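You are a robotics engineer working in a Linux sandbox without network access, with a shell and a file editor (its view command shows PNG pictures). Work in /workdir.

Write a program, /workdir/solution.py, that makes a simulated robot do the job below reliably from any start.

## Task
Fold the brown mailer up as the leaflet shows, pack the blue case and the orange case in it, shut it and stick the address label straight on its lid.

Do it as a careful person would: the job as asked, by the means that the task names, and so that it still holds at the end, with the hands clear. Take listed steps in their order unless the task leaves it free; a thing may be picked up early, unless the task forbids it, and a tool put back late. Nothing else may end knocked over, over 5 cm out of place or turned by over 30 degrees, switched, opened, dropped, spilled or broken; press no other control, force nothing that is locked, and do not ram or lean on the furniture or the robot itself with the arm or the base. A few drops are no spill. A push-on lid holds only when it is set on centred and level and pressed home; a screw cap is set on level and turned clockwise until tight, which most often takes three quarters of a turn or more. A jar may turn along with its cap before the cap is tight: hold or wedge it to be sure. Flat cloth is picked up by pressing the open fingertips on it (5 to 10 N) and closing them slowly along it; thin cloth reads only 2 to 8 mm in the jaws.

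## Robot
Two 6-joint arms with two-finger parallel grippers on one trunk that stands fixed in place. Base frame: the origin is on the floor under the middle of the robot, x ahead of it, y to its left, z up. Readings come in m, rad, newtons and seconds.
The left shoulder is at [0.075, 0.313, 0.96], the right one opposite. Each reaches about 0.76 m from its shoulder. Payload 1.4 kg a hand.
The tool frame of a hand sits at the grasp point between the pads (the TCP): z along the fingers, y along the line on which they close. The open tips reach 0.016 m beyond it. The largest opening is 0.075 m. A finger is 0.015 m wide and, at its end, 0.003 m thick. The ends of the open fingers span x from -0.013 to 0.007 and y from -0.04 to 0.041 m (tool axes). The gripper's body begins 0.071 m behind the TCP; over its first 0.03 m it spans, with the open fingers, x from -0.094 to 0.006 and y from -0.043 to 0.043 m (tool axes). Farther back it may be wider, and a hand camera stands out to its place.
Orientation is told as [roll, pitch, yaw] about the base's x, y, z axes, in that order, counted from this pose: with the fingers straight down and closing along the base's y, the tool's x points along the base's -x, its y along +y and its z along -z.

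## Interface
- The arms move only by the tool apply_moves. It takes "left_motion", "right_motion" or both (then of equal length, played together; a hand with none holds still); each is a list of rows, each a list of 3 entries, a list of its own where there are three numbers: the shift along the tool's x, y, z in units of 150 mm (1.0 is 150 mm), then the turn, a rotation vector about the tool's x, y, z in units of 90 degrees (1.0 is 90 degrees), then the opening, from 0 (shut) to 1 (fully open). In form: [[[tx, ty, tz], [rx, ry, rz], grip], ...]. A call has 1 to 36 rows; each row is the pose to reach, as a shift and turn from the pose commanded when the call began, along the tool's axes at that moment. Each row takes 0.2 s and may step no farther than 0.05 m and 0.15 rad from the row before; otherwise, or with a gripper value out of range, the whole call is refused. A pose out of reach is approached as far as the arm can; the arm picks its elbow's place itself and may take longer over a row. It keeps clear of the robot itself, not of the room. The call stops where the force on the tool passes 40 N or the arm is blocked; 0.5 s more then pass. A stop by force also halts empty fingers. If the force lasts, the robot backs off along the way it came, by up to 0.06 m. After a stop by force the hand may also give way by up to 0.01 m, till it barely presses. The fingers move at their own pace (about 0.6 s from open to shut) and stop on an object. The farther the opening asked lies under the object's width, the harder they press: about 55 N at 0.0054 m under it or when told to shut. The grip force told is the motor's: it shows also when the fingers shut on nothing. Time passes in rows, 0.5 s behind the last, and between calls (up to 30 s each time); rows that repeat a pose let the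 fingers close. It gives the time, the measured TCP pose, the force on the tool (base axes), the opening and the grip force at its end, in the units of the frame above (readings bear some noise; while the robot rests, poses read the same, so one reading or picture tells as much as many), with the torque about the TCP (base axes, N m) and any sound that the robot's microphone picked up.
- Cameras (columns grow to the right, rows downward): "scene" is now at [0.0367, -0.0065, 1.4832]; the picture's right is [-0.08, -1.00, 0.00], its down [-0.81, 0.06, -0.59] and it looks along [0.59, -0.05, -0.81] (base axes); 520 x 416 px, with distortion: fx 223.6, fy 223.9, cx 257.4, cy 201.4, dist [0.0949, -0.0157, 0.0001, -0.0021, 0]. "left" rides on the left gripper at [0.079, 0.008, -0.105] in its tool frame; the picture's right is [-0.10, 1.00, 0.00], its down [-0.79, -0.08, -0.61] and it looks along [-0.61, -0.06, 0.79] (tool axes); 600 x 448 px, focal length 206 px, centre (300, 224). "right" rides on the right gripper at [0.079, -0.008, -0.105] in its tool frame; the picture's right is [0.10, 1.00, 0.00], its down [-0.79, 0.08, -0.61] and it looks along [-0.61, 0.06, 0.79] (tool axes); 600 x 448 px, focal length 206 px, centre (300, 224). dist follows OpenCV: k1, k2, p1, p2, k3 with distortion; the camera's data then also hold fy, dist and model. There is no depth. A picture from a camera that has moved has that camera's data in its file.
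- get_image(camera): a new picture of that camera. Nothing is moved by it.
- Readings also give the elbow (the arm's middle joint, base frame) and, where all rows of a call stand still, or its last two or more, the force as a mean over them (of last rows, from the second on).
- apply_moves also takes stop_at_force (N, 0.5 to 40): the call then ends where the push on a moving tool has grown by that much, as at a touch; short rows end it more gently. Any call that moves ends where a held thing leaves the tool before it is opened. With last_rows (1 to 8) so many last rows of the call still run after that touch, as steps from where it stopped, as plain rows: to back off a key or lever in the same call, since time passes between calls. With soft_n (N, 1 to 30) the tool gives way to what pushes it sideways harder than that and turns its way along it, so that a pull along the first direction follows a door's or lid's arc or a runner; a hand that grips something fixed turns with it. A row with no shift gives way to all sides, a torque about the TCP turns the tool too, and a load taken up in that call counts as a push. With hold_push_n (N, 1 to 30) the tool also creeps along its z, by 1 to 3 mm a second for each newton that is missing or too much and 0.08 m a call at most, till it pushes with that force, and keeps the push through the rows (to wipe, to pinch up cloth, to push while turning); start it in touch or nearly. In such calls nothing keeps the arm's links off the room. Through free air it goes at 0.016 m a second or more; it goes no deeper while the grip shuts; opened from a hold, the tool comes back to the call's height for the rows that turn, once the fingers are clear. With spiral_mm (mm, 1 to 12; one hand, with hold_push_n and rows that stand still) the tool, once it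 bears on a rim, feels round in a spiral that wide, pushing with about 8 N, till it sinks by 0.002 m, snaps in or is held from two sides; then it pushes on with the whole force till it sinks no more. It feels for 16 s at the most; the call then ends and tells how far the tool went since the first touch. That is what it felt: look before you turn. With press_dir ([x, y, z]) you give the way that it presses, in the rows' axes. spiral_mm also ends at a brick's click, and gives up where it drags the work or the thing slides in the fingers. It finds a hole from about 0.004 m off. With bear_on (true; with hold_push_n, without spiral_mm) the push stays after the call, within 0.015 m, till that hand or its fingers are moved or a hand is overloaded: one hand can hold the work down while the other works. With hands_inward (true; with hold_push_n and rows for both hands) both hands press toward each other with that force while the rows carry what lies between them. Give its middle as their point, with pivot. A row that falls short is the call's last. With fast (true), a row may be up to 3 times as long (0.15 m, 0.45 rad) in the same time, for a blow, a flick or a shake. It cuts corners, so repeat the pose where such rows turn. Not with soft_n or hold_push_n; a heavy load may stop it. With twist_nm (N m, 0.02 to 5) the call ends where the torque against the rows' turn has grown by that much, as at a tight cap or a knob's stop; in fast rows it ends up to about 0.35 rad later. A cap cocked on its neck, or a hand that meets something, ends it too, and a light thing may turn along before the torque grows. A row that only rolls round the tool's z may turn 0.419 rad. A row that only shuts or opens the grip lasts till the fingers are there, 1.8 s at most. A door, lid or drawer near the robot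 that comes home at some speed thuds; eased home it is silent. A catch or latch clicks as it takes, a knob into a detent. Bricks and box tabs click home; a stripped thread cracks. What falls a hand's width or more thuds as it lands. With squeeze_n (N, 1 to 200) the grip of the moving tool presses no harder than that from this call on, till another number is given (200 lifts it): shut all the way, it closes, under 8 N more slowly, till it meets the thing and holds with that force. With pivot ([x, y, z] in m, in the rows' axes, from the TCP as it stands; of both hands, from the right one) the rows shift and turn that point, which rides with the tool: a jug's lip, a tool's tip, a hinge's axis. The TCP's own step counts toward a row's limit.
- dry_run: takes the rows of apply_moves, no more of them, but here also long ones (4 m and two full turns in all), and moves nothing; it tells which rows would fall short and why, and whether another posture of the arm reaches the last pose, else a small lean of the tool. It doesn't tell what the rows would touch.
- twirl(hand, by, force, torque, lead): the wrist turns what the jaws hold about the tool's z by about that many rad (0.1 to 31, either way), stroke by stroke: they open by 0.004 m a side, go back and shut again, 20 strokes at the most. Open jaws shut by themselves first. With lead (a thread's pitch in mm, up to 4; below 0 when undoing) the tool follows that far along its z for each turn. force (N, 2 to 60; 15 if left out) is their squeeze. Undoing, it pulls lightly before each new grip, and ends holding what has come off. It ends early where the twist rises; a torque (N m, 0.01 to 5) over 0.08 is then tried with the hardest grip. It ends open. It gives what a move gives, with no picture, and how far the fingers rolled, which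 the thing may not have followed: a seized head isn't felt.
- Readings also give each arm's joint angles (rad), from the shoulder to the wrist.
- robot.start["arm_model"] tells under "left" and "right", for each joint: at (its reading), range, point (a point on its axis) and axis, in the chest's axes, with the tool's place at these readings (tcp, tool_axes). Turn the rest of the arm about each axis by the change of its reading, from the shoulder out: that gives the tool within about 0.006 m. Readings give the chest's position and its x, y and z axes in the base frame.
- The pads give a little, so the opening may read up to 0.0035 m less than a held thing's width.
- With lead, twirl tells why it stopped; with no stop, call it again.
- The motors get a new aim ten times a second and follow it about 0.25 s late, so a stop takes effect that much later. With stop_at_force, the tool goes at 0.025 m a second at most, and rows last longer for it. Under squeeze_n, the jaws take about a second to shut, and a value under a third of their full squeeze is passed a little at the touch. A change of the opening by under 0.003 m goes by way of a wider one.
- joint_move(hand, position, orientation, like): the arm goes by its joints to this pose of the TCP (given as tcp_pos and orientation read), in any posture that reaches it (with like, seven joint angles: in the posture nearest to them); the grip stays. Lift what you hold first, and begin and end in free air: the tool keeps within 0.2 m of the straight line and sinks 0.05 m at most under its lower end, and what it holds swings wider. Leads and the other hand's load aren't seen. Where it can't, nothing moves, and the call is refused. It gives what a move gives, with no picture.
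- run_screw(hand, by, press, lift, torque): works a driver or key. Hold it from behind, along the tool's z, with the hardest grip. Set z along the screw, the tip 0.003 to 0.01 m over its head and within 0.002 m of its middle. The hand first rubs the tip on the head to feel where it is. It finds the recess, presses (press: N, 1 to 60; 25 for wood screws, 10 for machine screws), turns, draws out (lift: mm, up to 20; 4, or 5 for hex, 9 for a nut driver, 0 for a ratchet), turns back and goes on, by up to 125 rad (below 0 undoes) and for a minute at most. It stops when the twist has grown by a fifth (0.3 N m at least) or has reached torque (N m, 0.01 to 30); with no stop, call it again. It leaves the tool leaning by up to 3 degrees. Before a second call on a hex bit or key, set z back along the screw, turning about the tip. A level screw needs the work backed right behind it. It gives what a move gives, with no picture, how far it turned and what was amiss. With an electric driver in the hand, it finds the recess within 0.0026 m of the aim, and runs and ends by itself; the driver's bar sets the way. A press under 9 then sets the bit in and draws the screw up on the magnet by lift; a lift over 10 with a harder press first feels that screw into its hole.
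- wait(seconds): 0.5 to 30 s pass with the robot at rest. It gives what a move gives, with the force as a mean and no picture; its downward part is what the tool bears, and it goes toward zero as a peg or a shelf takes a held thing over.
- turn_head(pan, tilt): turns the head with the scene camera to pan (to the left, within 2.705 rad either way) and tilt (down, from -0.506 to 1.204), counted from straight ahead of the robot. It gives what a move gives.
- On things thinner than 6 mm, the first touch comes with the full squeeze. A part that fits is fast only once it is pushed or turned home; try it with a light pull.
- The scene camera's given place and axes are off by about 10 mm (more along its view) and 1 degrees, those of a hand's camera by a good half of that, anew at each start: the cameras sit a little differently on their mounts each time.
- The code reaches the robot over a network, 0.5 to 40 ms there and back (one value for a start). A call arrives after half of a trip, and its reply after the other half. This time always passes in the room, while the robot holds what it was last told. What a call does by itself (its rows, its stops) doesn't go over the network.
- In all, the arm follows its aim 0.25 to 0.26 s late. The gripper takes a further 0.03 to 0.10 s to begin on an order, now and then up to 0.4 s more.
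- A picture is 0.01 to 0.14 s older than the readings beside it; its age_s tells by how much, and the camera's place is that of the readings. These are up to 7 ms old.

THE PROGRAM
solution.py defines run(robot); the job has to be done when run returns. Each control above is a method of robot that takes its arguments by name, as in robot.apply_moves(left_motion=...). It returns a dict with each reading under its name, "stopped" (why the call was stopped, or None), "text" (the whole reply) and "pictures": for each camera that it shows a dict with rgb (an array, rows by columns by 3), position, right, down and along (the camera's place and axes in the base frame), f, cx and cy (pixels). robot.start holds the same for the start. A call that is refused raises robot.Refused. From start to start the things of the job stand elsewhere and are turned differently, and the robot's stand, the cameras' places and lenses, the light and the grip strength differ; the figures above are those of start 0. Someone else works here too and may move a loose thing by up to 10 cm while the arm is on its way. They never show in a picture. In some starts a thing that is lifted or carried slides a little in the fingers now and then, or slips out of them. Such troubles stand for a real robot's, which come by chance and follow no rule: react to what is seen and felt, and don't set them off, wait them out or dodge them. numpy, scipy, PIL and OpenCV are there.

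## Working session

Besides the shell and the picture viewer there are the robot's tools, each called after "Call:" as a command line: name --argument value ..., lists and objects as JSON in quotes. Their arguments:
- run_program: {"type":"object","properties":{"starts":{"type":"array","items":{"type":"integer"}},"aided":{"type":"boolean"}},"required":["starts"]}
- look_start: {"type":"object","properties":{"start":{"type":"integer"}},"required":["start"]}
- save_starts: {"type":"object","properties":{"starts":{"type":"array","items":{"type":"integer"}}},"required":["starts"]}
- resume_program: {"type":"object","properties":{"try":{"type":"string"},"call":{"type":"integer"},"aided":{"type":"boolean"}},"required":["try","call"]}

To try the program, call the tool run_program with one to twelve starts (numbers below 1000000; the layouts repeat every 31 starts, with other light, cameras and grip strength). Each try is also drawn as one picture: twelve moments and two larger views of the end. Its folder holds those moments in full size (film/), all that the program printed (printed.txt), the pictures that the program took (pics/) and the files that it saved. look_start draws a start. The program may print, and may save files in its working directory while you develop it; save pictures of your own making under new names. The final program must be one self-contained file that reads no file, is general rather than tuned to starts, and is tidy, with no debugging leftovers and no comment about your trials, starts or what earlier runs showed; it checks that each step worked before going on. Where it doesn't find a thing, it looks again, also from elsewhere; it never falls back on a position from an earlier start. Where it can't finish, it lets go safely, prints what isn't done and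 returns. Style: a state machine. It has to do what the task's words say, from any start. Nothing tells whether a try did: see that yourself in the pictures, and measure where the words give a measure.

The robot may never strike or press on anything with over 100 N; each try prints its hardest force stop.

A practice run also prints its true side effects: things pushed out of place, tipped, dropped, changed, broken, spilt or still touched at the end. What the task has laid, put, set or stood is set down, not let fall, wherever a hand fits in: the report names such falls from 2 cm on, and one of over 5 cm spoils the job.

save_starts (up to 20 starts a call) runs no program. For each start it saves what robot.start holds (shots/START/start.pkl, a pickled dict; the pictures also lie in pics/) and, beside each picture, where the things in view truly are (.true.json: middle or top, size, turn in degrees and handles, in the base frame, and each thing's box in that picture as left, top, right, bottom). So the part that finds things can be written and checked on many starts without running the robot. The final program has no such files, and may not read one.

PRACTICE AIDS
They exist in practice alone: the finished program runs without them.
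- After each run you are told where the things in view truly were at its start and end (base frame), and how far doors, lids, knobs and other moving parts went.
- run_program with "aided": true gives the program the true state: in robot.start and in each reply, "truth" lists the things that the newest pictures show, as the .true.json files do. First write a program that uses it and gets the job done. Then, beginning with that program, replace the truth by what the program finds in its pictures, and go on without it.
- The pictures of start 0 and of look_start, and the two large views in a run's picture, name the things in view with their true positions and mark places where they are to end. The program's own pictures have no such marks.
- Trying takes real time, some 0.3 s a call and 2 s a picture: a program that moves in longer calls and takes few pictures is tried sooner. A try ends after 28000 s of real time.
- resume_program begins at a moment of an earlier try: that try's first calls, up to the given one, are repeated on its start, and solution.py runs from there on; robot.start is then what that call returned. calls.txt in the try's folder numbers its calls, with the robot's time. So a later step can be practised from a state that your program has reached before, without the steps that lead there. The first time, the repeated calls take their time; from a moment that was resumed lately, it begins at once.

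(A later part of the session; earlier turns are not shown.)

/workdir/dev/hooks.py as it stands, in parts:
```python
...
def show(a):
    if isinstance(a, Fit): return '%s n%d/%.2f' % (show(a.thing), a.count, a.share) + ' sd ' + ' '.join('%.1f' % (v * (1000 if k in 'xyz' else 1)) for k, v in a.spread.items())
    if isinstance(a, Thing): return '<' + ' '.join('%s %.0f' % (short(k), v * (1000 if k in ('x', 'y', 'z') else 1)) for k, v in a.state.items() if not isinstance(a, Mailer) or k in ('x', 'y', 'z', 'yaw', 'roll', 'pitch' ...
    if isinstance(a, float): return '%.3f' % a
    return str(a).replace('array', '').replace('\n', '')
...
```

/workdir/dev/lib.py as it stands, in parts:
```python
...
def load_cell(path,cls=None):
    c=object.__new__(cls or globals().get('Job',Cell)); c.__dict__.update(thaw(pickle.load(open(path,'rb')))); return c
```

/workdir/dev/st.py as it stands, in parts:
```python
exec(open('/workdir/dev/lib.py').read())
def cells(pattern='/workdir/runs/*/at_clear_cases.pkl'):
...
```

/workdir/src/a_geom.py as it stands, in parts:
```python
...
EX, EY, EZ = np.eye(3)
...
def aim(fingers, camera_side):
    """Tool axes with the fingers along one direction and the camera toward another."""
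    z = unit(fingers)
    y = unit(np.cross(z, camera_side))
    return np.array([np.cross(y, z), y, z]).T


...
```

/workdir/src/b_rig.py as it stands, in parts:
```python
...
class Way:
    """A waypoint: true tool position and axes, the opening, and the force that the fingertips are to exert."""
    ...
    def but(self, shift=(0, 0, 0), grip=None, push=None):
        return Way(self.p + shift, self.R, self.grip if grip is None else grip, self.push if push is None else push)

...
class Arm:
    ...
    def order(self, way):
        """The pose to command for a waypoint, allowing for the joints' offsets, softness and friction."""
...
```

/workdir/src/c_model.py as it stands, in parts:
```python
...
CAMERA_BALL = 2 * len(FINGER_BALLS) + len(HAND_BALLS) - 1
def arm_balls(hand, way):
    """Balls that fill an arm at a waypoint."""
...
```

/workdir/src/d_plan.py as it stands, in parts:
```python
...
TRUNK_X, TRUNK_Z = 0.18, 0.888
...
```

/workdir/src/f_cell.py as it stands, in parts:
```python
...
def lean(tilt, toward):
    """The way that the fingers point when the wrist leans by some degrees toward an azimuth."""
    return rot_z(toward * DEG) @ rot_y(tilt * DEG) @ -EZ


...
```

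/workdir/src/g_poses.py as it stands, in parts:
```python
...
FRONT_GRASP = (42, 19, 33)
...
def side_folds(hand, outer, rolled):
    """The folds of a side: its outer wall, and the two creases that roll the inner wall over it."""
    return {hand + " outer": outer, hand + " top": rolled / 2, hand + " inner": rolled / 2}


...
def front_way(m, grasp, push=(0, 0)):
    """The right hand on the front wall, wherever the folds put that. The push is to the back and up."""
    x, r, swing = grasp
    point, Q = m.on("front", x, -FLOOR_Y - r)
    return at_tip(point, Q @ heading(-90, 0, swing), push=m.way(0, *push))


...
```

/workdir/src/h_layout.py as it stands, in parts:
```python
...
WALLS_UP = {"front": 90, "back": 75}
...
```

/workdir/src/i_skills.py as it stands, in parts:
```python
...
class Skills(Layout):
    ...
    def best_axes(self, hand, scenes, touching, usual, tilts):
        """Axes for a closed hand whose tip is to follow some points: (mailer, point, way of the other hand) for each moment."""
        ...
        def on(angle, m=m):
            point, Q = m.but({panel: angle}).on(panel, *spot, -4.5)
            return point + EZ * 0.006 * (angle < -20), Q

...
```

```bash
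cd /workdir; for s in 0 1 2 3 4 6 7 8 9 10 11 12; do echo "== $s"; grep -h "TROUBLE" runs/100_start$s/log.txt | sed -E "s/\('(run|run_both|move|_play)', [0-9]+\),? ?//g; s/\] .*//" | cut -c1-170; done; sed -n '/STATE fold_wings/,$p' runs/100_start3/log.txt | head -24 | cut -c1-200
```

```text
== 0
 209 TROUBLE Slipped('what the left hand held has slipped out') [('take_front', 1966), 
 267 TROUBLE Slipped('what the left hand held has slipped out') [('take_front', 1966), 
 638 TROUBLE Moved('the orange case has been moved') [('pack', 2234), ('move_case', 1747), ('take_case', 1731), ('check_case', 1688)
 706 TROUBLE Trouble('the left hand missed the tuck flap') [('fold_wings', 2261), ('hold_flap', 2246)
 739 TROUBLE Trouble('the left hand missed the tuck flap') [('fold_wings', 2261), ('hold_flap', 2246)
 792 TROUBLE Trouble('the right hand missed the tuck flap') [('fold_wings', 2261), ('hold_flap', 2246)
 849 TROUBLE Trouble('the right hand missed the tuck flap') [('bend_flap', 2276), ('hold_flap', 2246)
 882 TROUBLE Trouble('the right hand missed the tuck flap') [('fold_wings', 2261), ('hold_flap', 2246)
== 1
 198 TROUBLE Slipped('what the left hand held has slipped out') [('take_front', 1966), 
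 259 TROUBLE Slipped('what the left hand held has slipped out') [('take_front', 1966), 
 320 TROUBLE Slipped('what the left hand held has slipped out') [('take_front', 1966), 
 696 TROUBLE Trouble('the left hand missed the tuck flap') [('fold_wings', 2261), ('hold_flap', 2246)
 731 TROUBLE Trouble('the left hand missed the tuck flap') [('fold_wings', 2261), ('hold_flap', 2246)
 744 TROUBLE Trouble('the left hand missed the tuck flap') [('fold_wings', 2261), ('hold_flap', 2246)
 756 TROUBLE Trouble('the left hand missed the tuck flap') [('fold_wings', 2261), ('hold_flap', 2246)
== 2
 217 TROUBLE Slipped('what the left hand held has slipped out') [('take_front', 1966), 
 642 TROUBLE Trouble('the left hand missed the tuck flap') [('fold_wings', 2261), ('hold_flap', 2246)
 654 TROUBLE Trouble('the left hand missed the tuck flap') [('fold_wings', 2261), ('hold_flap', 2246)
 662 TROUBLE Trouble('the orange case is out of reach') [('pack', 2234), ('move_case', 1744), ('pull_case', 1717)
 676 TROUBLE Trouble('the left hand missed the tuck flap') [('fold_wings', 2261), ('hold_flap', 2246)
 713 TROUBLE Trouble('the left hand missed the tuck flap') [('fold_wings', 2261), ('hold_flap', 2246)
== 3
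 552 TROUBLE Trouble('the left hand missed the tuck flap') [('fold_wings', 2261), ('hold_flap', 2246)
 565 TROUBLE Trouble('the left hand missed the tuck flap') [('fold_wings', 2261), ('hold_flap', 2246)
 578 TROUBLE Trouble('the left hand missed the tuck flap') [('fold_wings', 2261), ('hold_flap', 2246)
 613 TROUBLE Trouble('the left hand missed the tuck flap') [('fold_wings', 2261), ('hold_flap', 2246)
== 4
 493 TROUBLE Moved('the left hand missed the orange case') [('pack', 2236), ('pack_case', 1758), ('take_case', 1734)
 564 TROUBLE Trouble('the left hand missed the tuck flap') [('fold_wings', 2261), ('hold_flap', 2246)
 578 TROUBLE Trouble('the left hand missed the tuck flap') [('fold_wings', 2261), ('hold_flap', 2246)
 590 TROUBLE Trouble('the left hand missed the tuck flap') [('fold_wings', 2261), ('hold_flap', 2246)
 630 TROUBLE Trouble('the left hand missed the tuck flap') [('fold_wings', 2261), ('hold_flap', 2246)
== 6
 531 TROUBLE Trouble('the left hand missed the tuck flap') [('fold_wings', 2261), ('hold_flap', 2246)
 544 TROUBLE Trouble('the left hand missed the tuck flap') [('fold_wings', 2261), ('hold_flap', 2246)
 556 TROUBLE Trouble('the left hand missed the tuck flap') [('fold_wings', 2261), ('hold_flap', 2246)
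 591 TROUBLE Trouble('the left hand missed the tuck flap') [('fold_wings', 2261), ('hold_flap', 2246)
== 7
 534 TROUBLE Moved('the blue case has been moved') [('pack', 2236), ('pack_case', 1758), ('take_case', 1731), ('check_case', 1688)
 593 TROUBLE Trouble('the left hand missed the tuck flap') [('fold_wings', 2261), ('hold_flap', 2246)
 609 TROUBLE Trouble('the left hand missed the tuck flap') [('fold_wings', 2261), ('hold_flap', 2246)
 710 TROUBLE Trouble('the left hand missed the tuck flap') [('fold_wings', 2261), ('hold_flap', 2246)
 748 TROUBLE Trouble('the left hand missed the tuck flap') [('fold_wings', 2261), ('hold_flap', 2246)
== 8
 453 TROUBLE Trouble('a move was stopped: out of reach') [('lift_side', 2074), ('ease', 1552), 
 461 TROUBLE Trouble('a move was stopped: out of reach') [('fold_ears', 2059), 
 463 TROUBLE Trouble('a move was stopped: out of reach') [('fold_ears', 2059), 
 465 TROUBLE Trouble('a move was stopped: out of reach') [('fold_ears', 2059), 
 468 TROUBLE Trouble('a move was stopped: out of reach') [('fold_ears', 2059), 
== 9
 385 TROUBLE Trouble('the left hand has no room at the left wing') [('lift_side', 2092), ('nudge_back', 2117), ('best_axes', 1538)
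 391 TROUBLE Trouble('the left hand has no room at the left wing') [('review_side', 2199), ('nudge_back', 2117), ('best_axes', 1538)
 392 TROUBLE Trouble('the left hand has no room at the left wing') [('review_side', 2199), ('nudge_back', 2117), ('best_axes', 1538)
 394 TROUBLE Trouble('the left hand has no room at the left wing') [('review_side', 2199), ('nudge_back', 2117), ('best_axes', 1538)
 396 TROUBLE Trouble('the left hand has no room at the left wing') [('review_side', 2199), ('nudge_back', 2117), ('best_axes', 1538)
== 10
 416 TROUBLE Trouble("a pose is out of the left arm's reach") [('lift_side', 2092), ('nudge_back', 2121), ('order', 226)
 616 TROUBLE Trouble('the left hand missed the tuck flap') [('fold_wings', 2261), ('hold_flap', 2246)
 629 TROUBLE Trouble('the left hand missed the tuck flap') [('fold_wings', 2261), ('hold_flap', 2246)
 642 TROUBLE Trouble('the left hand missed the tuck flap') [('fold_wings', 2261), ('hold_flap', 2246)
 681 TROUBLE Trouble('the left hand missed the tuck flap') [('fold_wings', 2261), ('hold_flap', 2246)
== 11
 389 TROUBLE Trouble("the tab of the left side didn't click home") [('seat_side', 2162)
 410 TROUBLE Trouble("the left side didn't roll over") [('seat_side', 2151)
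 438 TROUBLE Trouble("the left side didn't roll over") [('seat_side', 2151)
 496 TROUBLE Trouble("the left side didn't roll over") [('seat_side', 2151)
== 12
 136 TROUBLE Moved('the left hand missed the blue case') [('clear_cases', 1891), ('move_case', 1747), ('take_case', 1734)
 492 TROUBLE Trouble("the tab of the right side didn't click home") [('seat_side', 2162)
 594 TROUBLE Trouble('the left hand missed the tuck flap') [('fold_wings', 2261), ('hold_flap', 2246)
 629 TROUBLE Trouble('the left hand missed the tuck flap') [('fold_wings', 2261), ('hold_flap', 2246)
 642 TROUBLE Trouble('the left hand missed the tuck flap') [('fold_wings', 2261), ('hold_flap', 2246)
 654 TROUBLE Trouble('the left hand missed the tuck flap') [('fold_wings', 2261), ('hold_flap', 2246)
 546 STATE fold_wings #291 at <x 459 y 61 yaw -71 plate 0 front 82 z 0 roll 0 pitch 0 back 83 lid 0> back 82 front 82 lbe 89 lfe 89 li 98 lo 90 lt 81 rbe 89 rfe 89 ri 101 ro 90 rt 78 cpu 58
 546   fit n355/0.78 m 5 -2 -0 0d back 83(82) lid 0(1) flap 1(1) lw 1(1) rw -0(1)
 550   fit n340/0.81 m 5 -2 -0 0d back 83(82) lid 0(1) flap 1(1)
 551   .hold_flap l(-26 67 172) lag(-1 -0 7) g60.1  | m 5 -2 -0 0d
 552   .shut l(-25 66 170) lag(0 0 8) g25.2  | m 5 -2 -0 0d
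 552 TROUBLE Trouble('the left hand missed the tuck flap') [('fold_wings', 2261), ('hold_flap', 2246)] back 82 front 82 lbe 89 lfe 89 li 98 lo 90 lt 81 lid 3 rbe 89 rfe 89 ri 101 ro 90 rt 78
 552 STATE review_box #296 at <x 459 y 61 yaw -71 plate 0 front 82 z 0 roll 0 pitch 0 back 83 lid -1 flap 28> back 82 front 82 lbe 89 lfe 89 li 98 lo 90 lt 81 lid 3 rbe 89 rfe 89 ri 101 ro 90 rt 78 cp
 554   .withdraw l(-56 46 224) lag(1 -2 6) g36.7 flap 7 | m 4 10 -0 -1d
 558   fit n353/0.79 m 5 -2 -0 -0d back 83(82) lid 0(1) flap 8(7)
 558 STATE pack #299 at <x 470 y 66 yaw -72 plate 0 front 82 z 0 roll 0 pitch 0 back 83 lid 0 flap 8> back 82 flap 7 front 82 lbe 89 lfe 89 li 98 lo 90 lt 81 rbe 89 rfe 89 ri 101 ro 90 rt 78 cpu 59
 558   fit n354/0.79 m 5 -2 -0 -0d back 83(82) lid 0(1)
 558 in box blue filled 0.38 at 23 10 0
 558 belief-truth  brow 0 5 0.2 addr 3 8 0.5
 558 in box orange filled 0.32 at -33 3 0
 558 belief-truth  brow 0 5 0.2 addr 3 8 0.5
 558 STATE fold_wings #301 at <x 470 y 66 yaw -72 plate 0 front 82 z 0 roll 0 pitch 0 back 83 lid 0 flap 8> back 82 flap 7 front 82 lbe 89 lfe 89 li 98 lo 90 lt 81 rbe 89 rfe 89 ri 101 ro 90 rt 78 cpu
 558   fit n352/0.78 m 5 -2 -0 -0d back 83(82) lid 0(1) flap 8(7) lw 1(1) rw 0(1)
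 562   fit n337/0.83 m 5 -2 -0 -0d back 83(82) lid 0(1) flap 8(7)
 564   .hold_flap l(-24 69 170) lag(1 2 4) g59.7  | m 5 -2 -0 -0d
 565   .shut l(-24 68 168) lag(1 3 6) g15.0  | m 5 -2 -0 -0d
 565 TROUBLE Trouble('the left hand missed the tuck flap') [('fold_wings', 2261), ('hold_flap', 2246)] back 82 flap 7 front 82 lbe 89 lfe 89 li 98 lo 90 lt 81 rbe 89 rfe 89 ri 101 ro 90 rt 78
 565 STATE review_box #306 at <x 470 y 66 yaw -72 plate 0 front 82 z 0 roll 0 pitch 0 back 83 lid -1 flap 28> back 82 flap 7 front 82 lbe 89 lfe 89 li 98 lo 90 lt 81 rbe 89 rfe 89 ri 101 ro 90 rt 78 c
 567   .withdraw l(-57 52 222) lag(-2 1 6) g26.4  | m 3 5 -0 -2d
 570   fit n350/0.80 m 4 -1 -0 -0d back 83(82) lid 0(1) flap 8(7)
```

```bash
cd /workdir; grep -B7 -A3 -m1 "TROUBLE" runs/100_start1/log.txt | cut -c1-170; echo; grep -B6 -A1 -m1 "TROUBLE" runs/100_start2/log.txt | cut -c1-170; echo; grep -B4 -m1 "TROUBLE" runs/100_start4/log.txt | cut -c1-170; echo;  grep -B4 -m1 "TROUBLE" runs/100_start12/log.txt | cut -c1-170; echo; grep -B14 -m2 "TROUBLE" runs/100_start8/log.txt | cut -c1-200; grep station runs/100_start8/log.txt
```

```text
 182   .scoop_side l(-181 -28 21) lag(0 0 2) g3.9 li 9 lo 5 lt 8 | m 7 2 -0 -0d
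 188   .shut l(-181 -28 22) lag(-0 0 2) g3.6  | m 7 2 -0 -0d
 190   .ease r(39 -10 5) lag(-1 -0 2) g0.1  | m 7 2 -0 -0d
 190   .lift_off r(39 -11 33) lag(-1 -1 0) g0.1  | m 7 2 -0 -0d
 190 STATE take_front #97 at <x 397 yaw 279 y 60> li 9 lo 6 lt 8 cpu 24
 195   .go r(457 -174 245) lag(-1 0 1) g75.0 li 12 lt 11 | m 6 2 1 -0d
 198   .take_front l(-171 -15 212) lag(-1 -0 -0) g1.9 li -2 lt -2 | m 3 3 -0 -1d t37
 198 TROUBLE Slipped('what the left hand held has slipped out') [('take_front', 1966), ('run', 919), ('run_both', 928)] lo 6
 198 STATE review_blank #99 at <x 420 y 70 yaw -65 roll 17 pitch -32> lo 6 cpu 24
 200   .withdraw l(-228 -12 232) lag(-1 1 -1) g12.7  | m -33 -21 -140 -4d
 204 STATE clear_cases #101 at <x 420 y 70 yaw -65> lo 4 cpu 24

 207   .scoop_side l(-181 -26 25) lag(0 0 4) g3.7 li 8 lo 6 lt 8 | m -2 2 -0 1d
 208   .shut l(-181 -26 25) lag(0 0 3) g3.7  | m -2 2 -0 1d
 209   .ease r(39 -10 5) lag(-1 0 2) g0.0  | m -2 2 -0 1d
 210   .lift_off r(41 -14 27) lag(1 -4 -6) g0.0  | m -2 2 -0 1d
 210 STATE take_front #106 at <x 389 yaw 267 y -9> li 8 lo 6 lt 8 cpu 30
 217   .take_front l(-171 -16 211) lag(-0 -2 -2) g2.0 back 2 li -2 lt -2 | m -2 0 -4 -1d t37
 217 TROUBLE Slipped('what the left hand held has slipped out') [('take_front', 1966), ('run', 919), ('run_both', 928)] lo 6
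 217 STATE review_blank #108 at <x 405 y 70 yaw -65 roll 17 pitch -32> lo 6 cpu 30

 485 case orange filled 0.30 <x 602 y 294 yaw 87> n25/0.43 sd 1.1 1.1 2.2
 490 case orange filled 0.47 <x 602 y 294 yaw 88> n45/0.78 sd 1.0 0.7 1.8
 491   .take_case l(-219 234 15) lag(-1 4 7) g67.5  | m 6 -3 -0 0d
 493   .shut l(-219 230 7) lag(-1 -1 -1) g0.1  | m 6 -3 -0 0d
 493 TROUBLE Moved('the left hand missed the orange case') [('pack', 2236), ('pack_case', 1758), ('take_case', 1734)] back 82 front 82 lbe 89 lfe 89 li 98 lo 90 lt 81 rbe

 107 parking blue <x 518 y 340 yaw -150> room 18
 132 case blue filled 0.46 <x 309 y 279 yaw 117> n58/1.00 sd 0.8 0.6 1.4
 133   .take_case l(-207 -192 15) lag(6 1 7) g68.0  | m -2 1 -0 0d
 136   .shut l(-202 -187 16) lag(12 7 8) g0.1  | m -2 1 -0 0d
 136 TROUBLE Moved('the left hand missed the blue case') [('clear_cases', 1891), ('move_case', 1747), ('take_case', 1734)] 

 438   .overbend r(108 -47 30) lag(-2 -5 1) g0.0 rfe 27 | m -0 -5 1 0d
 439   .follow r(100 -38 31) lag(-1 -9 -0) g0.0 rfe 50 | m -0 -5 1 0d
 440   .follow r(83 -23 35) lag(-3 -1 3) g0.0 rfe 89 | m -0 -5 1 0d t1
 441   .follow r(67 -25 33) lag(-3 -2 1) g0.0 rfe 119 | m -0 -5 1 0d
 442   .follow r(59 -31 27) lag(-2 -3 -5) g0.0 front 83 rfe 139 | m -0 -5 1 0d
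 442   .follow r(54 -37 28) lag(0 -1 -2) g0.0 rfe 151 | m -0 -5 1 0d t1
 443   .follow r(54 -37 28) lag(0 -1 -3) g0.0  | m -0 -5 1 0d t1
 446   .overbend  | m -0 -5 1 0d t1
 447   .overbend r(98 -27 28) lag(2 -1 -3) g0.0 rfe 86 | m 0 -4 1 0d
 448   .overbend r(112 -25 56) lag(1 -1 -1) g0.0  | m 0 -4 1 0d
 448   fit n129/0.91 m 0 -4 1 1d back 83(82) lid -2(0)
 448 STATE lift_side #245 at <x 365 y 218 yaw -65 plate 0 front 83 z 0 roll 0 pitch 0 back 83 lid -2> back 82 front 82 lbe 90 lfe 90 li 99 lo 90 lt 82 rbe 89 rfe 86 cpu 38
 453    >> left hand out of reach, approached as far as the arm can: row 1 (row 1: the arm would meet the robot's body; short by 0.032 m and 0.105 rad)
 453   .ease l(-82 -1 17) lag(-0 -1 3) g8.7  | m 0 -4 1 1d
 453 TROUBLE Trouble('a move was stopped: out of reach') [('lift_side', 2074), ('ease', 1552), ('run', 919), ('run_both', 930)] back 82 front 82 lbe 89 lfe 89 li 99 lo 90 lt 82 rbe 89 rfe 86
 453 STATE review_side #247 at <x 365 y 218 yaw -65 plate 0 front 83 z 0 roll 0 pitch 0 back 83 lid -2> back 82 front 82 lbe 89 lfe 89 li 99 lo 90 lt 82 rbe 89 rfe 86 cpu 38
 455   .withdraw r(252 -43 66) lag(0 -2 -1) g0.0  | m 0 -4 1 1d
 460   .ease l(-82 -0 17) lag(-0 1 0) g8.8  | m 0 -4 1 1d
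 460   fit n218/0.96 m 1 -5 1 1d back 82(82) lid -1(0) ro -0(1) ri 2(0)
 460 STATE fold_ears #251 at <x 365 y 219 yaw -65 plate 0 front 83 z 0 roll 0 pitch 0 back 82 lid -1> back 82 front 82 lbe 89 lfe 89 li 99 lo 90 lt 82 rbe 89 rfe 86 cpu 38
 461    >> left hand out of reach, approached as far as the arm can: row 1 (row 1: the arm would meet the robot's body; short by 0.021 m and 0.07 rad)
 461   .fold_ears l(-82 -1 17) lag(-0 1 0) g8.8  | m 1 -5 1 1d
 461 TROUBLE Trouble('a move was stopped: out of reach') [('fold_ears', 2059), ('run', 919), ('run_both', 930)] back 82 front 82 lbe 89 lfe 89 li 99 lo 90 lt 82 rbe 89 rfe 86
 105 station scoop <x 430 y 55 yaw -70> room 25
 105 station handover <x 420 y 70 yaw -65> room 25
 105 station raising <x 440 y 105 yaw -73> room -7
 105 station creasing <x 385 y 153 yaw -150> room 25
 105 station left <x 447 y 50 yaw -71> room 18
 105 station right <x 365 y 220 yaw -64> room 19
 105 station closing <x 455 y 60 yaw -71> room 17
```

```bash
cd /workdir; grep -H ">>" runs/100_*/log.txt | grep -v "heard: click\|held thing left" | sed 's/runs.100_start//; s/.log.txt//; s/out of reach, approached as far as the arm can//' | cut -c1-190 | head -40; grep -h station runs/100_*/log.txt | grep -E "left|right|closing" | awk '{print $3,$5,$7,$9,$11}' | tr -d '>' | sort | awk '{a[$1]=a[$1]" ("$2","$3","$4":"$5")"} END{for(k in a)print k,a[k]}'
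```

```text
8: 417    >> left hand : row 2 (row 2: the arm would meet the robot's body; short by 0.006 m and 0.017 rad)
8: 453    >> left hand : row 1 (row 1: the arm would meet the robot's body; short by 0.032 m and 0.105 rad)
8: 461    >> left hand : row 1 (row 1: the arm would meet the robot's body; short by 0.021 m and 0.07 rad)
8: 462    >> left hand : row 1 (row 1: the arm would meet the robot's body; short by 0.004 m and 0.017 rad)
8: 462    >> left hand : row 1 (row 1: the arm would meet the robot's body; short by 0.018 m and 0.07 rad)
8: 463    >> left hand : row 1 (row 1: the arm would meet the robot's body; short by 0.034 m and 0.105 rad)
8: 464    >> left hand : row 1 (row 1: the arm would meet the robot's body; short by 0.006 m and 0.017 rad)
8: 465    >> left hand : row 1 (row 1: the arm would meet the robot's body; short by 0.019 m and 0.07 rad)
8: 465    >> left hand : row 1 (row 1: the arm would meet the robot's body; short by 0.033 m and 0.105 rad)
8: 466    >> left hand : row 1 (row 1: the arm would meet the robot's body; short by 0.006 m and 0.017 rad)
8: 467    >> left hand : row 1 (row 1: the arm would meet the robot's body; short by 0.019 m and 0.07 rad)
8: 468    >> left hand : row 1 (row 1: the arm would meet the robot's body; short by 0.033 m and 0.105 rad)
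8: 468    >> left hand : row 1 (row 1: the arm would meet the robot's body; short by 0.007 m and 0.017 rad)
8: 470    >> left hand : row 1 (row 1: the arm would meet the robot's body; short by 0.006 m and 0.017 rad)
left  (387,25,-85:25) (387,25,-92:14) (387,50,-106:5) (402,-50,-113:24) (402,25,-113:25) (417,-0,-78:21) (417,25,-78:22) (432,-75,-78:25) (432,50,-106:25) (432,50,-78:25) (447,50,-71:18) (447,75,-71:25)
right  (365,220,-64:19) (380,120,-92:25) (380,195,-64:23) (380,195,-92:20) (380,195,-92:21) (410,170,-85:25) (425,145,-92:25) (425,95,-99:25) (440,120,-85:25) (440,120,-85:25) (440,120,-99:25) (440,145,-85:25)
closing  (440,60,-78:20) (440,60,-78:20) (440,60,-78:20) (455,-15,-78:7) (455,10,-71:19) (455,10,-71:19) (455,10,-71:19) (455,160,-85:13) (455,160,-85:13) (455,60,-71:17) (455,60,-71:17) (455,60,-71:17) (455,60,-71:17) (455,60,-71:17) (455,60,-71:17) (455,60,-71:17) (455,85,-78:19) (455,85,-78:19) (455,85,-78:19) (455,85,-78:20) (455,85,-78:20) (455,85,-78:20) (455,85,-78:20) (455,85,-78:20) (455,85,-78:20) (455,85,-78:20) (455,85,-78:20) (455,85,-78:20) (455,85,-78:20) (455,85,-78:20) (455,85,-78:20) (455,85,-78:20) (455,85,-78:20)
```

```bash
cd /workdir; sed -n '/STATE lift_side/,$p' runs/100_start11/log.txt | grep -v STATE | head -64 | cut -c1-150
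```

```text
 323   .ease r(47 -50 23) lag(-0 3 2) g2.1  | m -1 -0 3 -0d t3
 324   .lift_side r(47 -50 62) lag(-0 2 1) g2.1 front 65 | m -1 -4 23 -0d t26
 325   .lift_side l(-182 -21 14) lag(-1 -1 1) g0.0  | m -1 -4 23 -0d t26
 327   .lift_side l(-172 -9 47) lag(1 -1 2) g0.0 r(52 -51 15) lag(5 1 -6) g2.1 front 91 li 7 lo 23 lt 8 | m 2 1 -0 -1d
 327   fit n190/0.79 m -2 -1 -0 -0d back 78(76) lo 22(23) li 6(7)
 328   .lift_side l(-152 -11 73) lag(1 -3 0) g0.0 lo 43 | m -2 -1 -0 -0d
 331   .stand_side l(-83 -7 100) lag(4 1 -1) g0.0 lo 89 | m -2 -1 -0 -0d
 334   .lift_side l(-204 -7 79) lag(-1 1 2) g0.0 li 1 lo 43 lt 1 | m -2 -1 -0 1d
 334 axes left left wing room 12 off 5
 343   .nudge_back l(-88 47 92) lag(-0 -0 -0) g0.0 lw 3 | m -2 -1 1 1d
 344   .nudge_back l(-138 75 88) lag(-0 -1 -1) g0.0 back 82 | m -2 -1 -0 1d
 350   .meet_side l(-171 -10 51) lag(-2 -2 -1) g0.0  | m -2 -1 -0 1d
 351   .meet_side l(-150 -7 78) lag(3 1 4) g0.0 lo 51 | m -2 -1 -0 1d
 353   .stand_side l(-85 -8 102) lag(2 -0 -0) g0.0 lo 90 | m -2 -1 -0 1d
 354   .roll_side l(-65 -8 97) lag(-0 -0 1) g0.0 li 13 lt 20 | m -2 -1 -0 1d
 355   .roll_side l(-63 -9 81) lag(8 -1 2) g44.9 lt 54 | m -2 -1 -0 1d
 356   .roll_side l(-64 -7 66) lag(9 1 -1) g60.0 li 16 lt 68 | m -2 -1 -0 1d
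 358   .roll_side l(-63 -8 55) lag(9 -0 -4) g58.5 li 25 lt 74 | m -2 -1 -0 1d
 358   .roll_side l(-65 -9 43) lag(6 -1 -5) g52.5 li 36 lo 87 lt 80 | m -2 -1 -0 1d
 359   .roll_side l(-66 -10 33) lag(1 -2 -5) g39.8 li 45 lo 90 lt 87 | m -2 -1 -0 1d
 360   .roll_side l(-72 -8 24) lag(-0 0 -0) g31.3 li 62 | m -2 -1 -0 1d
 361   .roll_side l(-76 -7 17) lag(-2 1 2) g23.2 li 74 | m -2 -1 -0 1d
 363   .seat_side l(-84 -6 18) lag(-4 -6 1) g8.4 li 110 lt 70 | m -2 -1 -0 1d
 363 grip 26.500
 369   .seat_side l(-83 -4 18) lag(-3 -4 1) g9.2  | m -1 -0 -0 -0d
 372   .seat_side l(-82 -7 3) lag(-2 -7 -3) g9.2  | m -1 -0 -0 1d
 373   .seat_side l(-83 -4 7) lag(-3 -4 -2) g9.2  | m -1 -0 -0 1d
 374   .seat_side l(-81 -1 9) lag(-1 -1 0) g13.2  | m -1 -0 1 -0d
 375   .seat_side l(-81 -2 14) lag(-1 -2 -3) g13.2 li 106 | m -1 -0 1 1d
 376   .seat_side l(-83 -1 15) lag(-3 -1 -2) g8.8 li 112 | m -1 -0 -0 -0d
 379   .seat_side l(-82 -4 8) lag(-2 -4 2) g8.8  | m -1 -0 -0 1d
 380   .seat_side l(-82 -1 12) lag(-2 -1 3) g8.8  | m -1 -0 -0 -0d
 381   .seat_side l(-80 -0 12) lag(-0 -0 3) g13.1 li 108 | m -1 -0 -0 -0d
 382   .seat_side l(-81 1 15) lag(-1 1 -2) g13.1  | m -1 -0 1 -0d
 383   .seat_side l(-82 0 14) lag(-2 0 -3) g9.2 li 112 | m -1 -0 -0 -0d
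 386   .seat_side l(-81 -3 9) lag(-1 -3 3) g9.2  | m -1 -0 -0 -0d
 387   .seat_side l(-82 -0 13) lag(-2 -0 4) g9.2  | m -1 -0 -0 -0d
 388   .seat_side l(-80 2 13) lag(0 2 4) g13.5 li 107 | m -1 -0 -0 -0d
 389   .seat_side l(-81 3 15) lag(-1 3 -2) g13.5  | m -1 -0 1 -0d
 389 TROUBLE Trouble("the tab of the left side didn't click home") [('seat_side', 2162)] back 82 front 92 lbe 90 lfe 89 li 107 lo 90 lt 68
 391   .withdraw l(-82 -23 68) lag(-1 -0 -1) g24.2 li 67 lo 57 lt 46 | m -2 -1 1 1d
 396   .ease r(46 -51 20) lag(1 3 -1) g2.1  | m -2 0 2 1d t2
 396   fit n231/0.84 m -3 -2 2 0d t2 back 83(81) lid -1(1) lo 50(57) li 56(67)
 399   .go l(-95 -8 85) lag(-2 -0 -2) g0.4 lo 52 | m -3 -2 3 0d t2
 400   .roll_side l(-62 -10 78) lag(9 -2 -2) g44.5  | m -3 -2 3 0d t2
 402   .roll_side l(-69 -12 63) lag(4 -4 -5) g59.8 li 70 lo 48 lt 49 | m -3 -2 3 0d t2
 403   .roll_side l(-70 -12 59) lag(2 -4 0) g58.8 lbe 86 | m -1 -2 2 0d t1
 404   .roll_side l(-74 -13 54) lag(-4 -5 6) g53.4 lbe 76 li 67 lo 41 lt 54 | m 1 -0 2 0d t1
 405   .roll_side l(-89 -13 35) lag(-22 -5 -3) g39.5 back 86 lbe 86 li 75 lo 19 lt 67 | m 2 0 2 -1d t1
 406   .roll_side l(-93 -11 24) lag(-22 -3 -1) g31.7 back 82 lfe 84 li 87 lo 5 lt 69 | m 3 -0 2 -1d t1
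 407   .roll_side l(-86 -10 12) lag(-12 -2 -4) g25.8 lfe 88 li 106 lt 78 | m 3 -0 2 -1d t1
 410   .seat_side l(-79 -1 16) lag(1 -1 -1) g2.5 lo 18 lt 74 | m 2 1 2 -1d t1
 410 grip 21.100
 410 TROUBLE Trouble("the left side didn't roll over") [('seat_side', 2151)] back 81 front 90 lbe 90 lfe 90 li 105 lo 18 lt 74
 412   .withdraw l(-80 -24 72) lag(-1 1 1) g14.1 back 78 li 66 lt 46 | m 0 -0 2 -1d t2
 416   .ease r(47 -51 21) lag(3 5 0) g2.1  | m 0 -0 2 -1d t2
 416   fit n222/0.68 m -0 -3 2 0d t2 back 80(78) lid -2(0) lo 29(20) li 39(66)
 416 axes left left wing room 12 off 5
 423   .nudge_back l(-88 49 92) lag(0 1 -1) g0.0  | m -1 -2 3 1d t2
 425   .nudge_back l(-139 73 88) lag(-1 -0 -1) g0.0 back 82 | m -1 -2 3 1d t2
 430   .roll_side l(-62 -10 76) lag(9 -2 -3) g44.9  | m -1 -2 3 1d t2
 431   .roll_side l(-69 -13 60) lag(4 -5 -8) g58.9  | m -1 -2 3 1d t3
 432   .roll_side l(-69 -14 49) lag(3 -6 -9) g58.9  | m -1 -2 3 1d t3
 433   .roll_side l(-68 -15 37) lag(2 -7 -10) g53.2 lo 17 | m -1 -2 3 1d t3
```

```bash
cd /workdir; for s in 3 4 6; do grep -A9 -m1 "STATE seat_side" runs/100_start$s/log.txt | grep -v "grip" | sed -E 's/STATE seat_side.*> //' | cut -c1-130; done; echo; awk '/STATE seat_side/{n++} n==2' runs/100_start12/log.txt | sed -E 's/(STATE \w+).*> /\1 /' | head -52 | cut -c1-130; for s in 0 1 2 3 4 6 7 8 9 10 11 12; do echo -n "$s: "; awk '/STATE seat_side/{n=0;on=1;next} on&&/\.seat_side/{n++} on&&/click/{printf "%d ",n;on=0}' runs/100_start$s/log.txt; done
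```

```text
 381 back 84 front 90 lbe 90 lfe 89 li 70 lo 89 lt 92 cpu 42
 383   .seat_side l(-80 -4 18) lag(-0 -4 1) g8.8 li 110 lt 70 | m 4 -3 -0 -0d
 385    >> stopped in row 4 (left hand): the held thing left the tool; the commanded pose is now the measured one
 387   .seat_side l(-80 -1 18) lag(-0 -1 1) g9.6 li 104 lt 76 | m 3 -1 -0 -0d
 388    >> heard: click
 388    >> stopped in row 3 (left hand): the held thing left the tool; the commanded pose is now the measured one
 390   .seat_side l(-84 -7 4) lag(-4 -7 -2) g9.0 li 99 lt 82 | m 1 -2 -0 1d
 391   .seat_side l(-83 -5 8) lag(-3 -5 -1) g9.2  | m 1 -2 1 1d
 392   .seat_side l(-82 -2 14) lag(-2 -2 5) g13.2  | m 1 -2 -0 1d
 343 back 84 front 91 lbe 90 lfe 90 li 66 lo 90 lt 92 cpu 32
 345   .seat_side l(-81 -10 16) lag(-1 -10 -1) g8.9 li 108 lt 72 | m 3 1 -0 -0d
 347    >> stopped in row 5 (left hand): the held thing left the tool; the commanded pose is now the measured one
 349   .seat_side l(-80 -1 17) lag(-0 -1 -0) g23.0 back 82 li 100 lt 80 | m 3 1 -0 -0d
 352    >> heard: click
 352   .seat_side l(-78 -15 1) lag(2 -15 -5) g9.2  | m 3 1 -0 -0d
 353   .seat_side l(-81 -12 5) lag(-1 -12 -4) g9.2  | m 3 1 -0 -0d
 354   .seat_side l(-80 -3 9) lag(-0 -3 -0) g13.5  | m 3 1 -0 -0d
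 355   .seat_side l(-80 2 18) lag(0 2 1) g13.5  | m 3 1 -0 -0d
 367 back 84 front 90 lbe 89 lfe 89 li 68 lo 89 lt 93 cpu 34
 370   .seat_side l(-80 -6 14) lag(-0 -6 -3) g8.8 back 82 li 111 lt 69 | m -2 2 -0 1d
 372   .seat_side l(-80 -5 14) lag(-0 -5 -3) g8.8  | m -2 2 -0 1d
 374    >> heard: click
 374   .seat_side l(-80 -8 4) lag(0 -8 -2) g9.5 li 98 lt 82 | m -2 2 -0 1d
 375   .seat_side l(-80 -5 7) lag(-0 -5 -2) g9.5  | m -2 2 -0 1d
 376   .seat_side l(-80 -1 9) lag(0 -1 -0) g13.6  | m -2 2 -0 1d
 377   .seat_side l(-80 0 14) lag(-0 0 -3) g13.6  | m -2 2 -0 1d
 377 STATE swap_hands #202 at <x 393 y 24 yaw -93 plate 0 front 90 z 0 roll 0 pitch 0 back 83 lid -3> back 82 front 90 lbe 89 lfe 

 467 STATE seat_side back 83 front 82 lbe 89 lfe 89 li 99 lo 90 lt 82 rbe 90 rfe 91 ri 77 ro 90 rt 86 cpu 40
 469   .seat_side r(83 -6 8) lag(3 -6 -9) g8.8 ri 109 rt 71 | m -1 0 1 -1d
 469 grip 30.400
 471    >> stopped in row 4 (right hand): the held thing left the tool; the commanded pose is now the measured one
 472   .seat_side r(82 -3 9) lag(2 -3 -8) g9.0 ri 106 rt 74 | m -2 0 1 0d t1
 474   .seat_side r(81 -6 1) lag(1 -6 -5) g9.0 ri 101 rt 80 | m -1 0 -0 0d
 476   .seat_side r(82 -3 7) lag(2 -3 -2) g9.0  | m -1 0 1 0d
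 477   .seat_side r(82 -3 7) lag(2 -3 -2) g13.5  | m -1 0 1 0d
 478   .seat_side r(82 -1 18) lag(2 -1 1) g13.5  | m -1 0 1 0d
 480   .seat_side r(82 -1 19) lag(2 -1 2) g8.4  | m -1 0 2 0d t1
 482   .seat_side r(81 -4 11) lag(1 -4 5) g8.4  | m -1 0 -0 0d
 483   .seat_side r(82 -0 16) lag(2 -0 7) g8.4  | m -1 0 -0 0d
 484   .seat_side r(81 1 17) lag(1 1 8) g13.6  | m -1 0 1 -1d
 485   .seat_side r(82 1 18) lag(2 1 1) g13.6  | m -1 0 1 -1d
 487   .seat_side r(82 1 18) lag(2 1 1) g8.6  | m -1 0 1 -1d
 489   .seat_side r(81 -3 12) lag(1 -3 6) g8.6  | m -1 0 -0 -1d
 490   .seat_side r(82 1 17) lag(2 1 8) g8.6  | m -1 0 -0 -1d
 492   .seat_side r(82 1 17) lag(2 1 8) g13.7  | m -1 0 1 -1d
 492   .seat_side r(80 1 19) lag(0 1 2) g13.7  | m -1 0 1 -1d
 492 TROUBLE Trouble("the tab of the right side didn't click home") [('seat_side', 2162)] back 83 front 82 lbe 90 lfe 90 li 98 lo 
 492 STATE review_side back 83 front 82 lbe 90 lfe 90 li 98 lo 90 lt 82 rbe 89 rfe 89 ri 101 ro 90 rt 78 cpu 40
 494   .withdraw r(81 -25 72) lag(1 -1 -2) g24.8  | m -1 0 1 -1d
 500   .ease l(-77 3 17) lag(-0 3 3) g8.7  | m -1 0 1 -1d
 500   fit n360/0.97 m -5 0 1 -0d back 83(83) lid 1(1) ro 88(90) ri 96(101)
 507   .review_sid r(81 -1 17) lag(1 -1 0) g37.5  | m -4 0 1 -0d
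0: 2 2 1: 2 2 2: 2 12 3: 2 2 4: 2 12 6: 2 2 7: 2 2 8: 7 9: 10: 2 2 11: 16 12: 7 16 2 
```

```bash
cd /workdir; cat > /tmp/t.py <<'EOF'
exec(open('/workdir/dev/lib.py').read())
def rep(c,h,tag):
    a=c[h]; out=[]
    for push in (0,12):
        w=a.goal.but(push=-push*EZ); p,R=a.order(w); 
        for name,ww in (('cmd%d'%push,Way(p,R,0)),)+((('true',w),('read',Way(*a.read,0))) if push==0 else ()):
            b=arm_balls(h,ww); g=np.maximum(b[:,0]-TRUNK_X,b[:,2]-TRUNK_Z)-b[:,3]; k=g.argmin()
            out.append('%s %.0f k%d %s'%(name,g[k]*1e3,k-CAMERA_BALL,(b[k,:3]*1e3).round()))
    print(tag,*out,sep=' | ')
for f in sorted(glob.glob('/workdir/runs/100*/at_lift_side.pkl')):
    c=load_cell(f)
    if c.side=='right': rep(c,'left',f[-25:-17])
EOF
python /tmp/t.py; grep -A3 "STATE lift_side" runs/100_start9/log.txt | head -5 | cut -c1-150;  grep "axes left left wing" runs/100_start*/log.txt | cut -c10-80 | sort -u -k1,1; grep -E "station" runs/100_start9/log.txt runs/100_start10/log.txt | cut -c10-90
```

```text
0_start0 | cmd0 100 k0 [307. 183. 840.] | true 97 k0 [304. 188. 838.] | read 93 k0 [300. 185. 838.] | cmd12 63 k0 [270. 193. 825.]
0_start1 | cmd0 100 k0 [307. 219. 840.] | true 91 k0 [298. 229. 838.] | read 93 k0 [300. 220. 840.] | cmd12 62 k0 [269. 227. 828.]
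_start10 | cmd0 28 k0 [235. 208. 841.] | true 21 k0 [228. 210. 838.] | read 20 k0 [227. 208. 841.] | cmd12 -7 k0 [200. 212. 835.]
_start12 | cmd0 73 k0 [280. 233. 838.] | true 67 k0 [274. 238. 838.] | read 68 k0 [275. 234. 838.] | cmd12 35 k0 [242. 238. 829.]
0_start2 | cmd0 102 k0 [309. 209. 838.] | true 97 k0 [304. 213. 838.] | read 93 k0 [300. 211. 836.] | cmd12 64 k0 [271. 217. 824.]
0_start3 | cmd0 100 k0 [307. 183. 841.] | true 97 k0 [304. 188. 838.] | read 94 k0 [301. 184. 845.] | cmd12 63 k0 [270. 193. 826.]
0_start4 | cmd0 45 k0 [252. 278. 839.] | true 46 k0 [253. 279. 838.] | read 41 k0 [248. 279. 837.] | cmd12 7 k0 [214. 281. 831.]
0_start6 | cmd0 107 k0 [314. 190. 838.] | true 102 k0 [309. 194. 838.] | read 100 k0 [307. 191. 833.] | cmd12 69 k0 [276. 203. 822.]
0_start7 | cmd0 123 k0 [330. 224. 841.] | true 117 k0 [324. 219. 838.] | read 118 k0 [325. 225. 842.] | cmd12 85 k0 [292. 233. 826.]
0_start8 | cmd0 8 k0 [215. 230. 835.] | true 6 k0 [213. 235. 838.] | read 9 k0 [216. 229. 840.] | cmd12 -21 k0 [186. 231. 834.]
 368 STATE lift_side #199 at <x 439 y 53 yaw -106 plate 0 front 90 z 0 roll 0 pitch 0 back 75 lid -2> back 73 front 90 lbe 87 lfe 88 lo 4 cpu 35
 373   .ease r(47 -49 16) lag(-3 5 -1) g2.4  | m -3 -1 1 0d
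 374   .lift_side r(47 -50 54) lag(-3 4 -3) g2.4 front 67 | m -3 -4 20 0d t23
 375   .lift_side l(-181 -20 13) lag(-0 -0 -0) g0.0  | m -3 -4 20 0d t23
start0/log.txt: 482 axes left left wing room 12 off 19
start1/log.txt: 504 axes left left wing room 12 off 7
start10/log.txt: 410 axes left left wing room 7 off 34
start11/log.txt: 334 axes left left wing room 12 off 5
start12/log.txt: 356 axes left left wing room 12 off 12
start2/log.txt: 440 axes left left wing room -1 off 85
start3/log.txt: 352 axes left left wing room 12 off 43
start4/log.txt: 319 axes left left wing room -2 off 52
start6/log.txt: 342 axes left left wing room 12 off 15
start7/log.txt: 364 axes left left wing room 12 off 12
start8/log.txt: 362 axes left left wing room 12 off 15
start9/log.txt: 385 axes left left wing room -6 off 33
start9/log.txt: 105 station scoop <x 445 y 80 yaw -63> room 24
start9/log.txt: 105 station handover <x 420 y 70 yaw -65> room 25
start9/log.txt: 105 station raising <x 455 y 55 yaw -73> room 5
start9/log.txt: 105 station creasing <x 385 y 153 yaw -150> room 25
start9/log.txt: 105 station left <x 432 y 50 yaw -106> room 25
start9/log.txt: 105 station right <x 380 y 195 yaw -92> room 21
start9/log.txt: 105 station closing <x 455 y 85 yaw -78> room 19
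start10/log.txt: 109 station scoop <x 355 y 55 yaw -84> room 25
start10/log.txt: 109 station handover <x 405 y 70 yaw -65> room 25
start10/log.txt: 109 station raising <x 380 y 80 yaw -52> room 0
start10/log.txt: 109 station creasing <x 385 y 153 yaw -150> room 25
start10/log.txt: 109 station left <x 387 y 50 yaw -106> room 5
start10/log.txt: 109 station right <x 380 y 195 yaw -64> room 23
start10/log.txt: 109 station closing <x 455 y 60 yaw -71> room 17
start10/log.txt: 540 station closing <x 455 y 60 yaw -71> room 17
start10/log.txt: 654 station closing <x 455 y 60 yaw -71> room 17
```

```bash
cd /workdir; cat > /tmp/t.py <<'EOF'
exec(open('/workdir/dev/lib.py').read())
import time
def note(*a): print(*a,end=' | ')
for s in (2,3,4,9,10):
    c=load_cell('/workdir/runs/100_start%d/at_stand_front.pkl'%s); m=c.stations['left'].but(WALLS_UP|side_folds('left',50,0)|{'left back ear':89,'left front ear':89})
    c.mailer=m; print('\n',s,show(m))
    for spot in ((-88,140),(-102,145),(-108,160),(-92,170)):
        states=[m.but(back=a) for a in (m['back']-10,m['back'],86,96)]
        spots=[st.on('left wing',*spot,-6) for st in states]
        scenes=[(max(st,m,key=lambda m:m['back']),p,front_way(m,FRONT_GRASP)) for st,(p,_) in zip(states,spots)]
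        print(spot,end=' ')
        try: R=c.best_axes('left',scenes,('left wing',),m.R@aim(lean(45,170),-EY),(20,30,40,50,60,72))
        except Trouble: continue
    print()
EOF
python /tmp/t.py; sed -n 8,22p dev/lib.py | cut -c1-200
```

```text
 2 <x 402 y -50 yaw -113 front 90 back 75>
(-88, 140) axes left left wing room 4 off 90 | (-102, 145) axes left left wing room 8 off 83 | (-108, 160) axes left left wing room 9 off 45 | (-92, 170) axes left left wing room 9 off 106 | 

 3 <x 432 y -75 yaw -78 front 90 back 75>
(-88, 140) axes left left wing room 12 off 24 | (-102, 145) axes left left wing room 12 off 17 | (-108, 160) axes left left wing room 12 off 9 | (-92, 170) axes left left wing room 11 off 9 | 

 4 <x 402 y 25 yaw -113 front 90 back 75>
(-88, 140) axes left left wing room 4 off 90 | (-102, 145) axes left left wing room 9 off 86 | (-108, 160) axes left left wing room 9 off 45 | (-92, 170) axes left left wing room 7 off 29 | 

 9 <x 432 y 50 yaw -106 front 90 back 75>
(-88, 140) axes left left wing room 2 off 87 | (-102, 145) axes left left wing room 6 off 41 | (-108, 160) axes left left wing room 10 off 35 | (-92, 170) axes left left wing room 6 off 33 | 

 10 <x 387 y 50 yaw -106 front 90 back 75>
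(-88, 140) axes left left wing room 8 off 24 | (-102, 145) axes left left wing room 9 off 22 | (-108, 160) axes left left wing room 10 off 35 | (-92, 170) axes left left wing room 10 off 31 | 
    if crop and U:
        U=np.array(U); c=(U.min(0)+U.max(0))/2; s=max(np.ptp(U[:,0])/crop[0],np.ptp(U[:,1])/crop[1])*1.25; s=max(s,.6)
        im=cv2.warpAffine(im,np.array([[1/s,0,crop[0]/2-c[0]/s],[0,1/s,crop[1]/2-c[1]/s]]),crop,flags=cv2.INTER_AREA)
    elif crop: im=cv2.resize(im,crop)
    return im
def sheet(ims,n=5,f='/workdir/my/a.png',names=None):
    ims=[i.copy() for i in ims]
    for i,t in zip(ims,names or []): cv2.putText(i,str(t),(3,14),0,.45,(0,255,0),1)
    while len(ims)%n: ims.append(ims[0]*0)
    cv2.imwrite(f,np.vstack([np.hstack(ims[i:i+n]) for i in range(0,len(ims),n)]))
def rundir(n): return sorted(glob.glob('/workdir/runs/%03d_*'%n[0]+str(n[1]) if isinstance(n,tuple) else '/workdir/runs/%03d_*'%n))[0]
def load_views(d):
    out=[]
    with open(d+'/views.pkl','rb') as f:
        while True:
```

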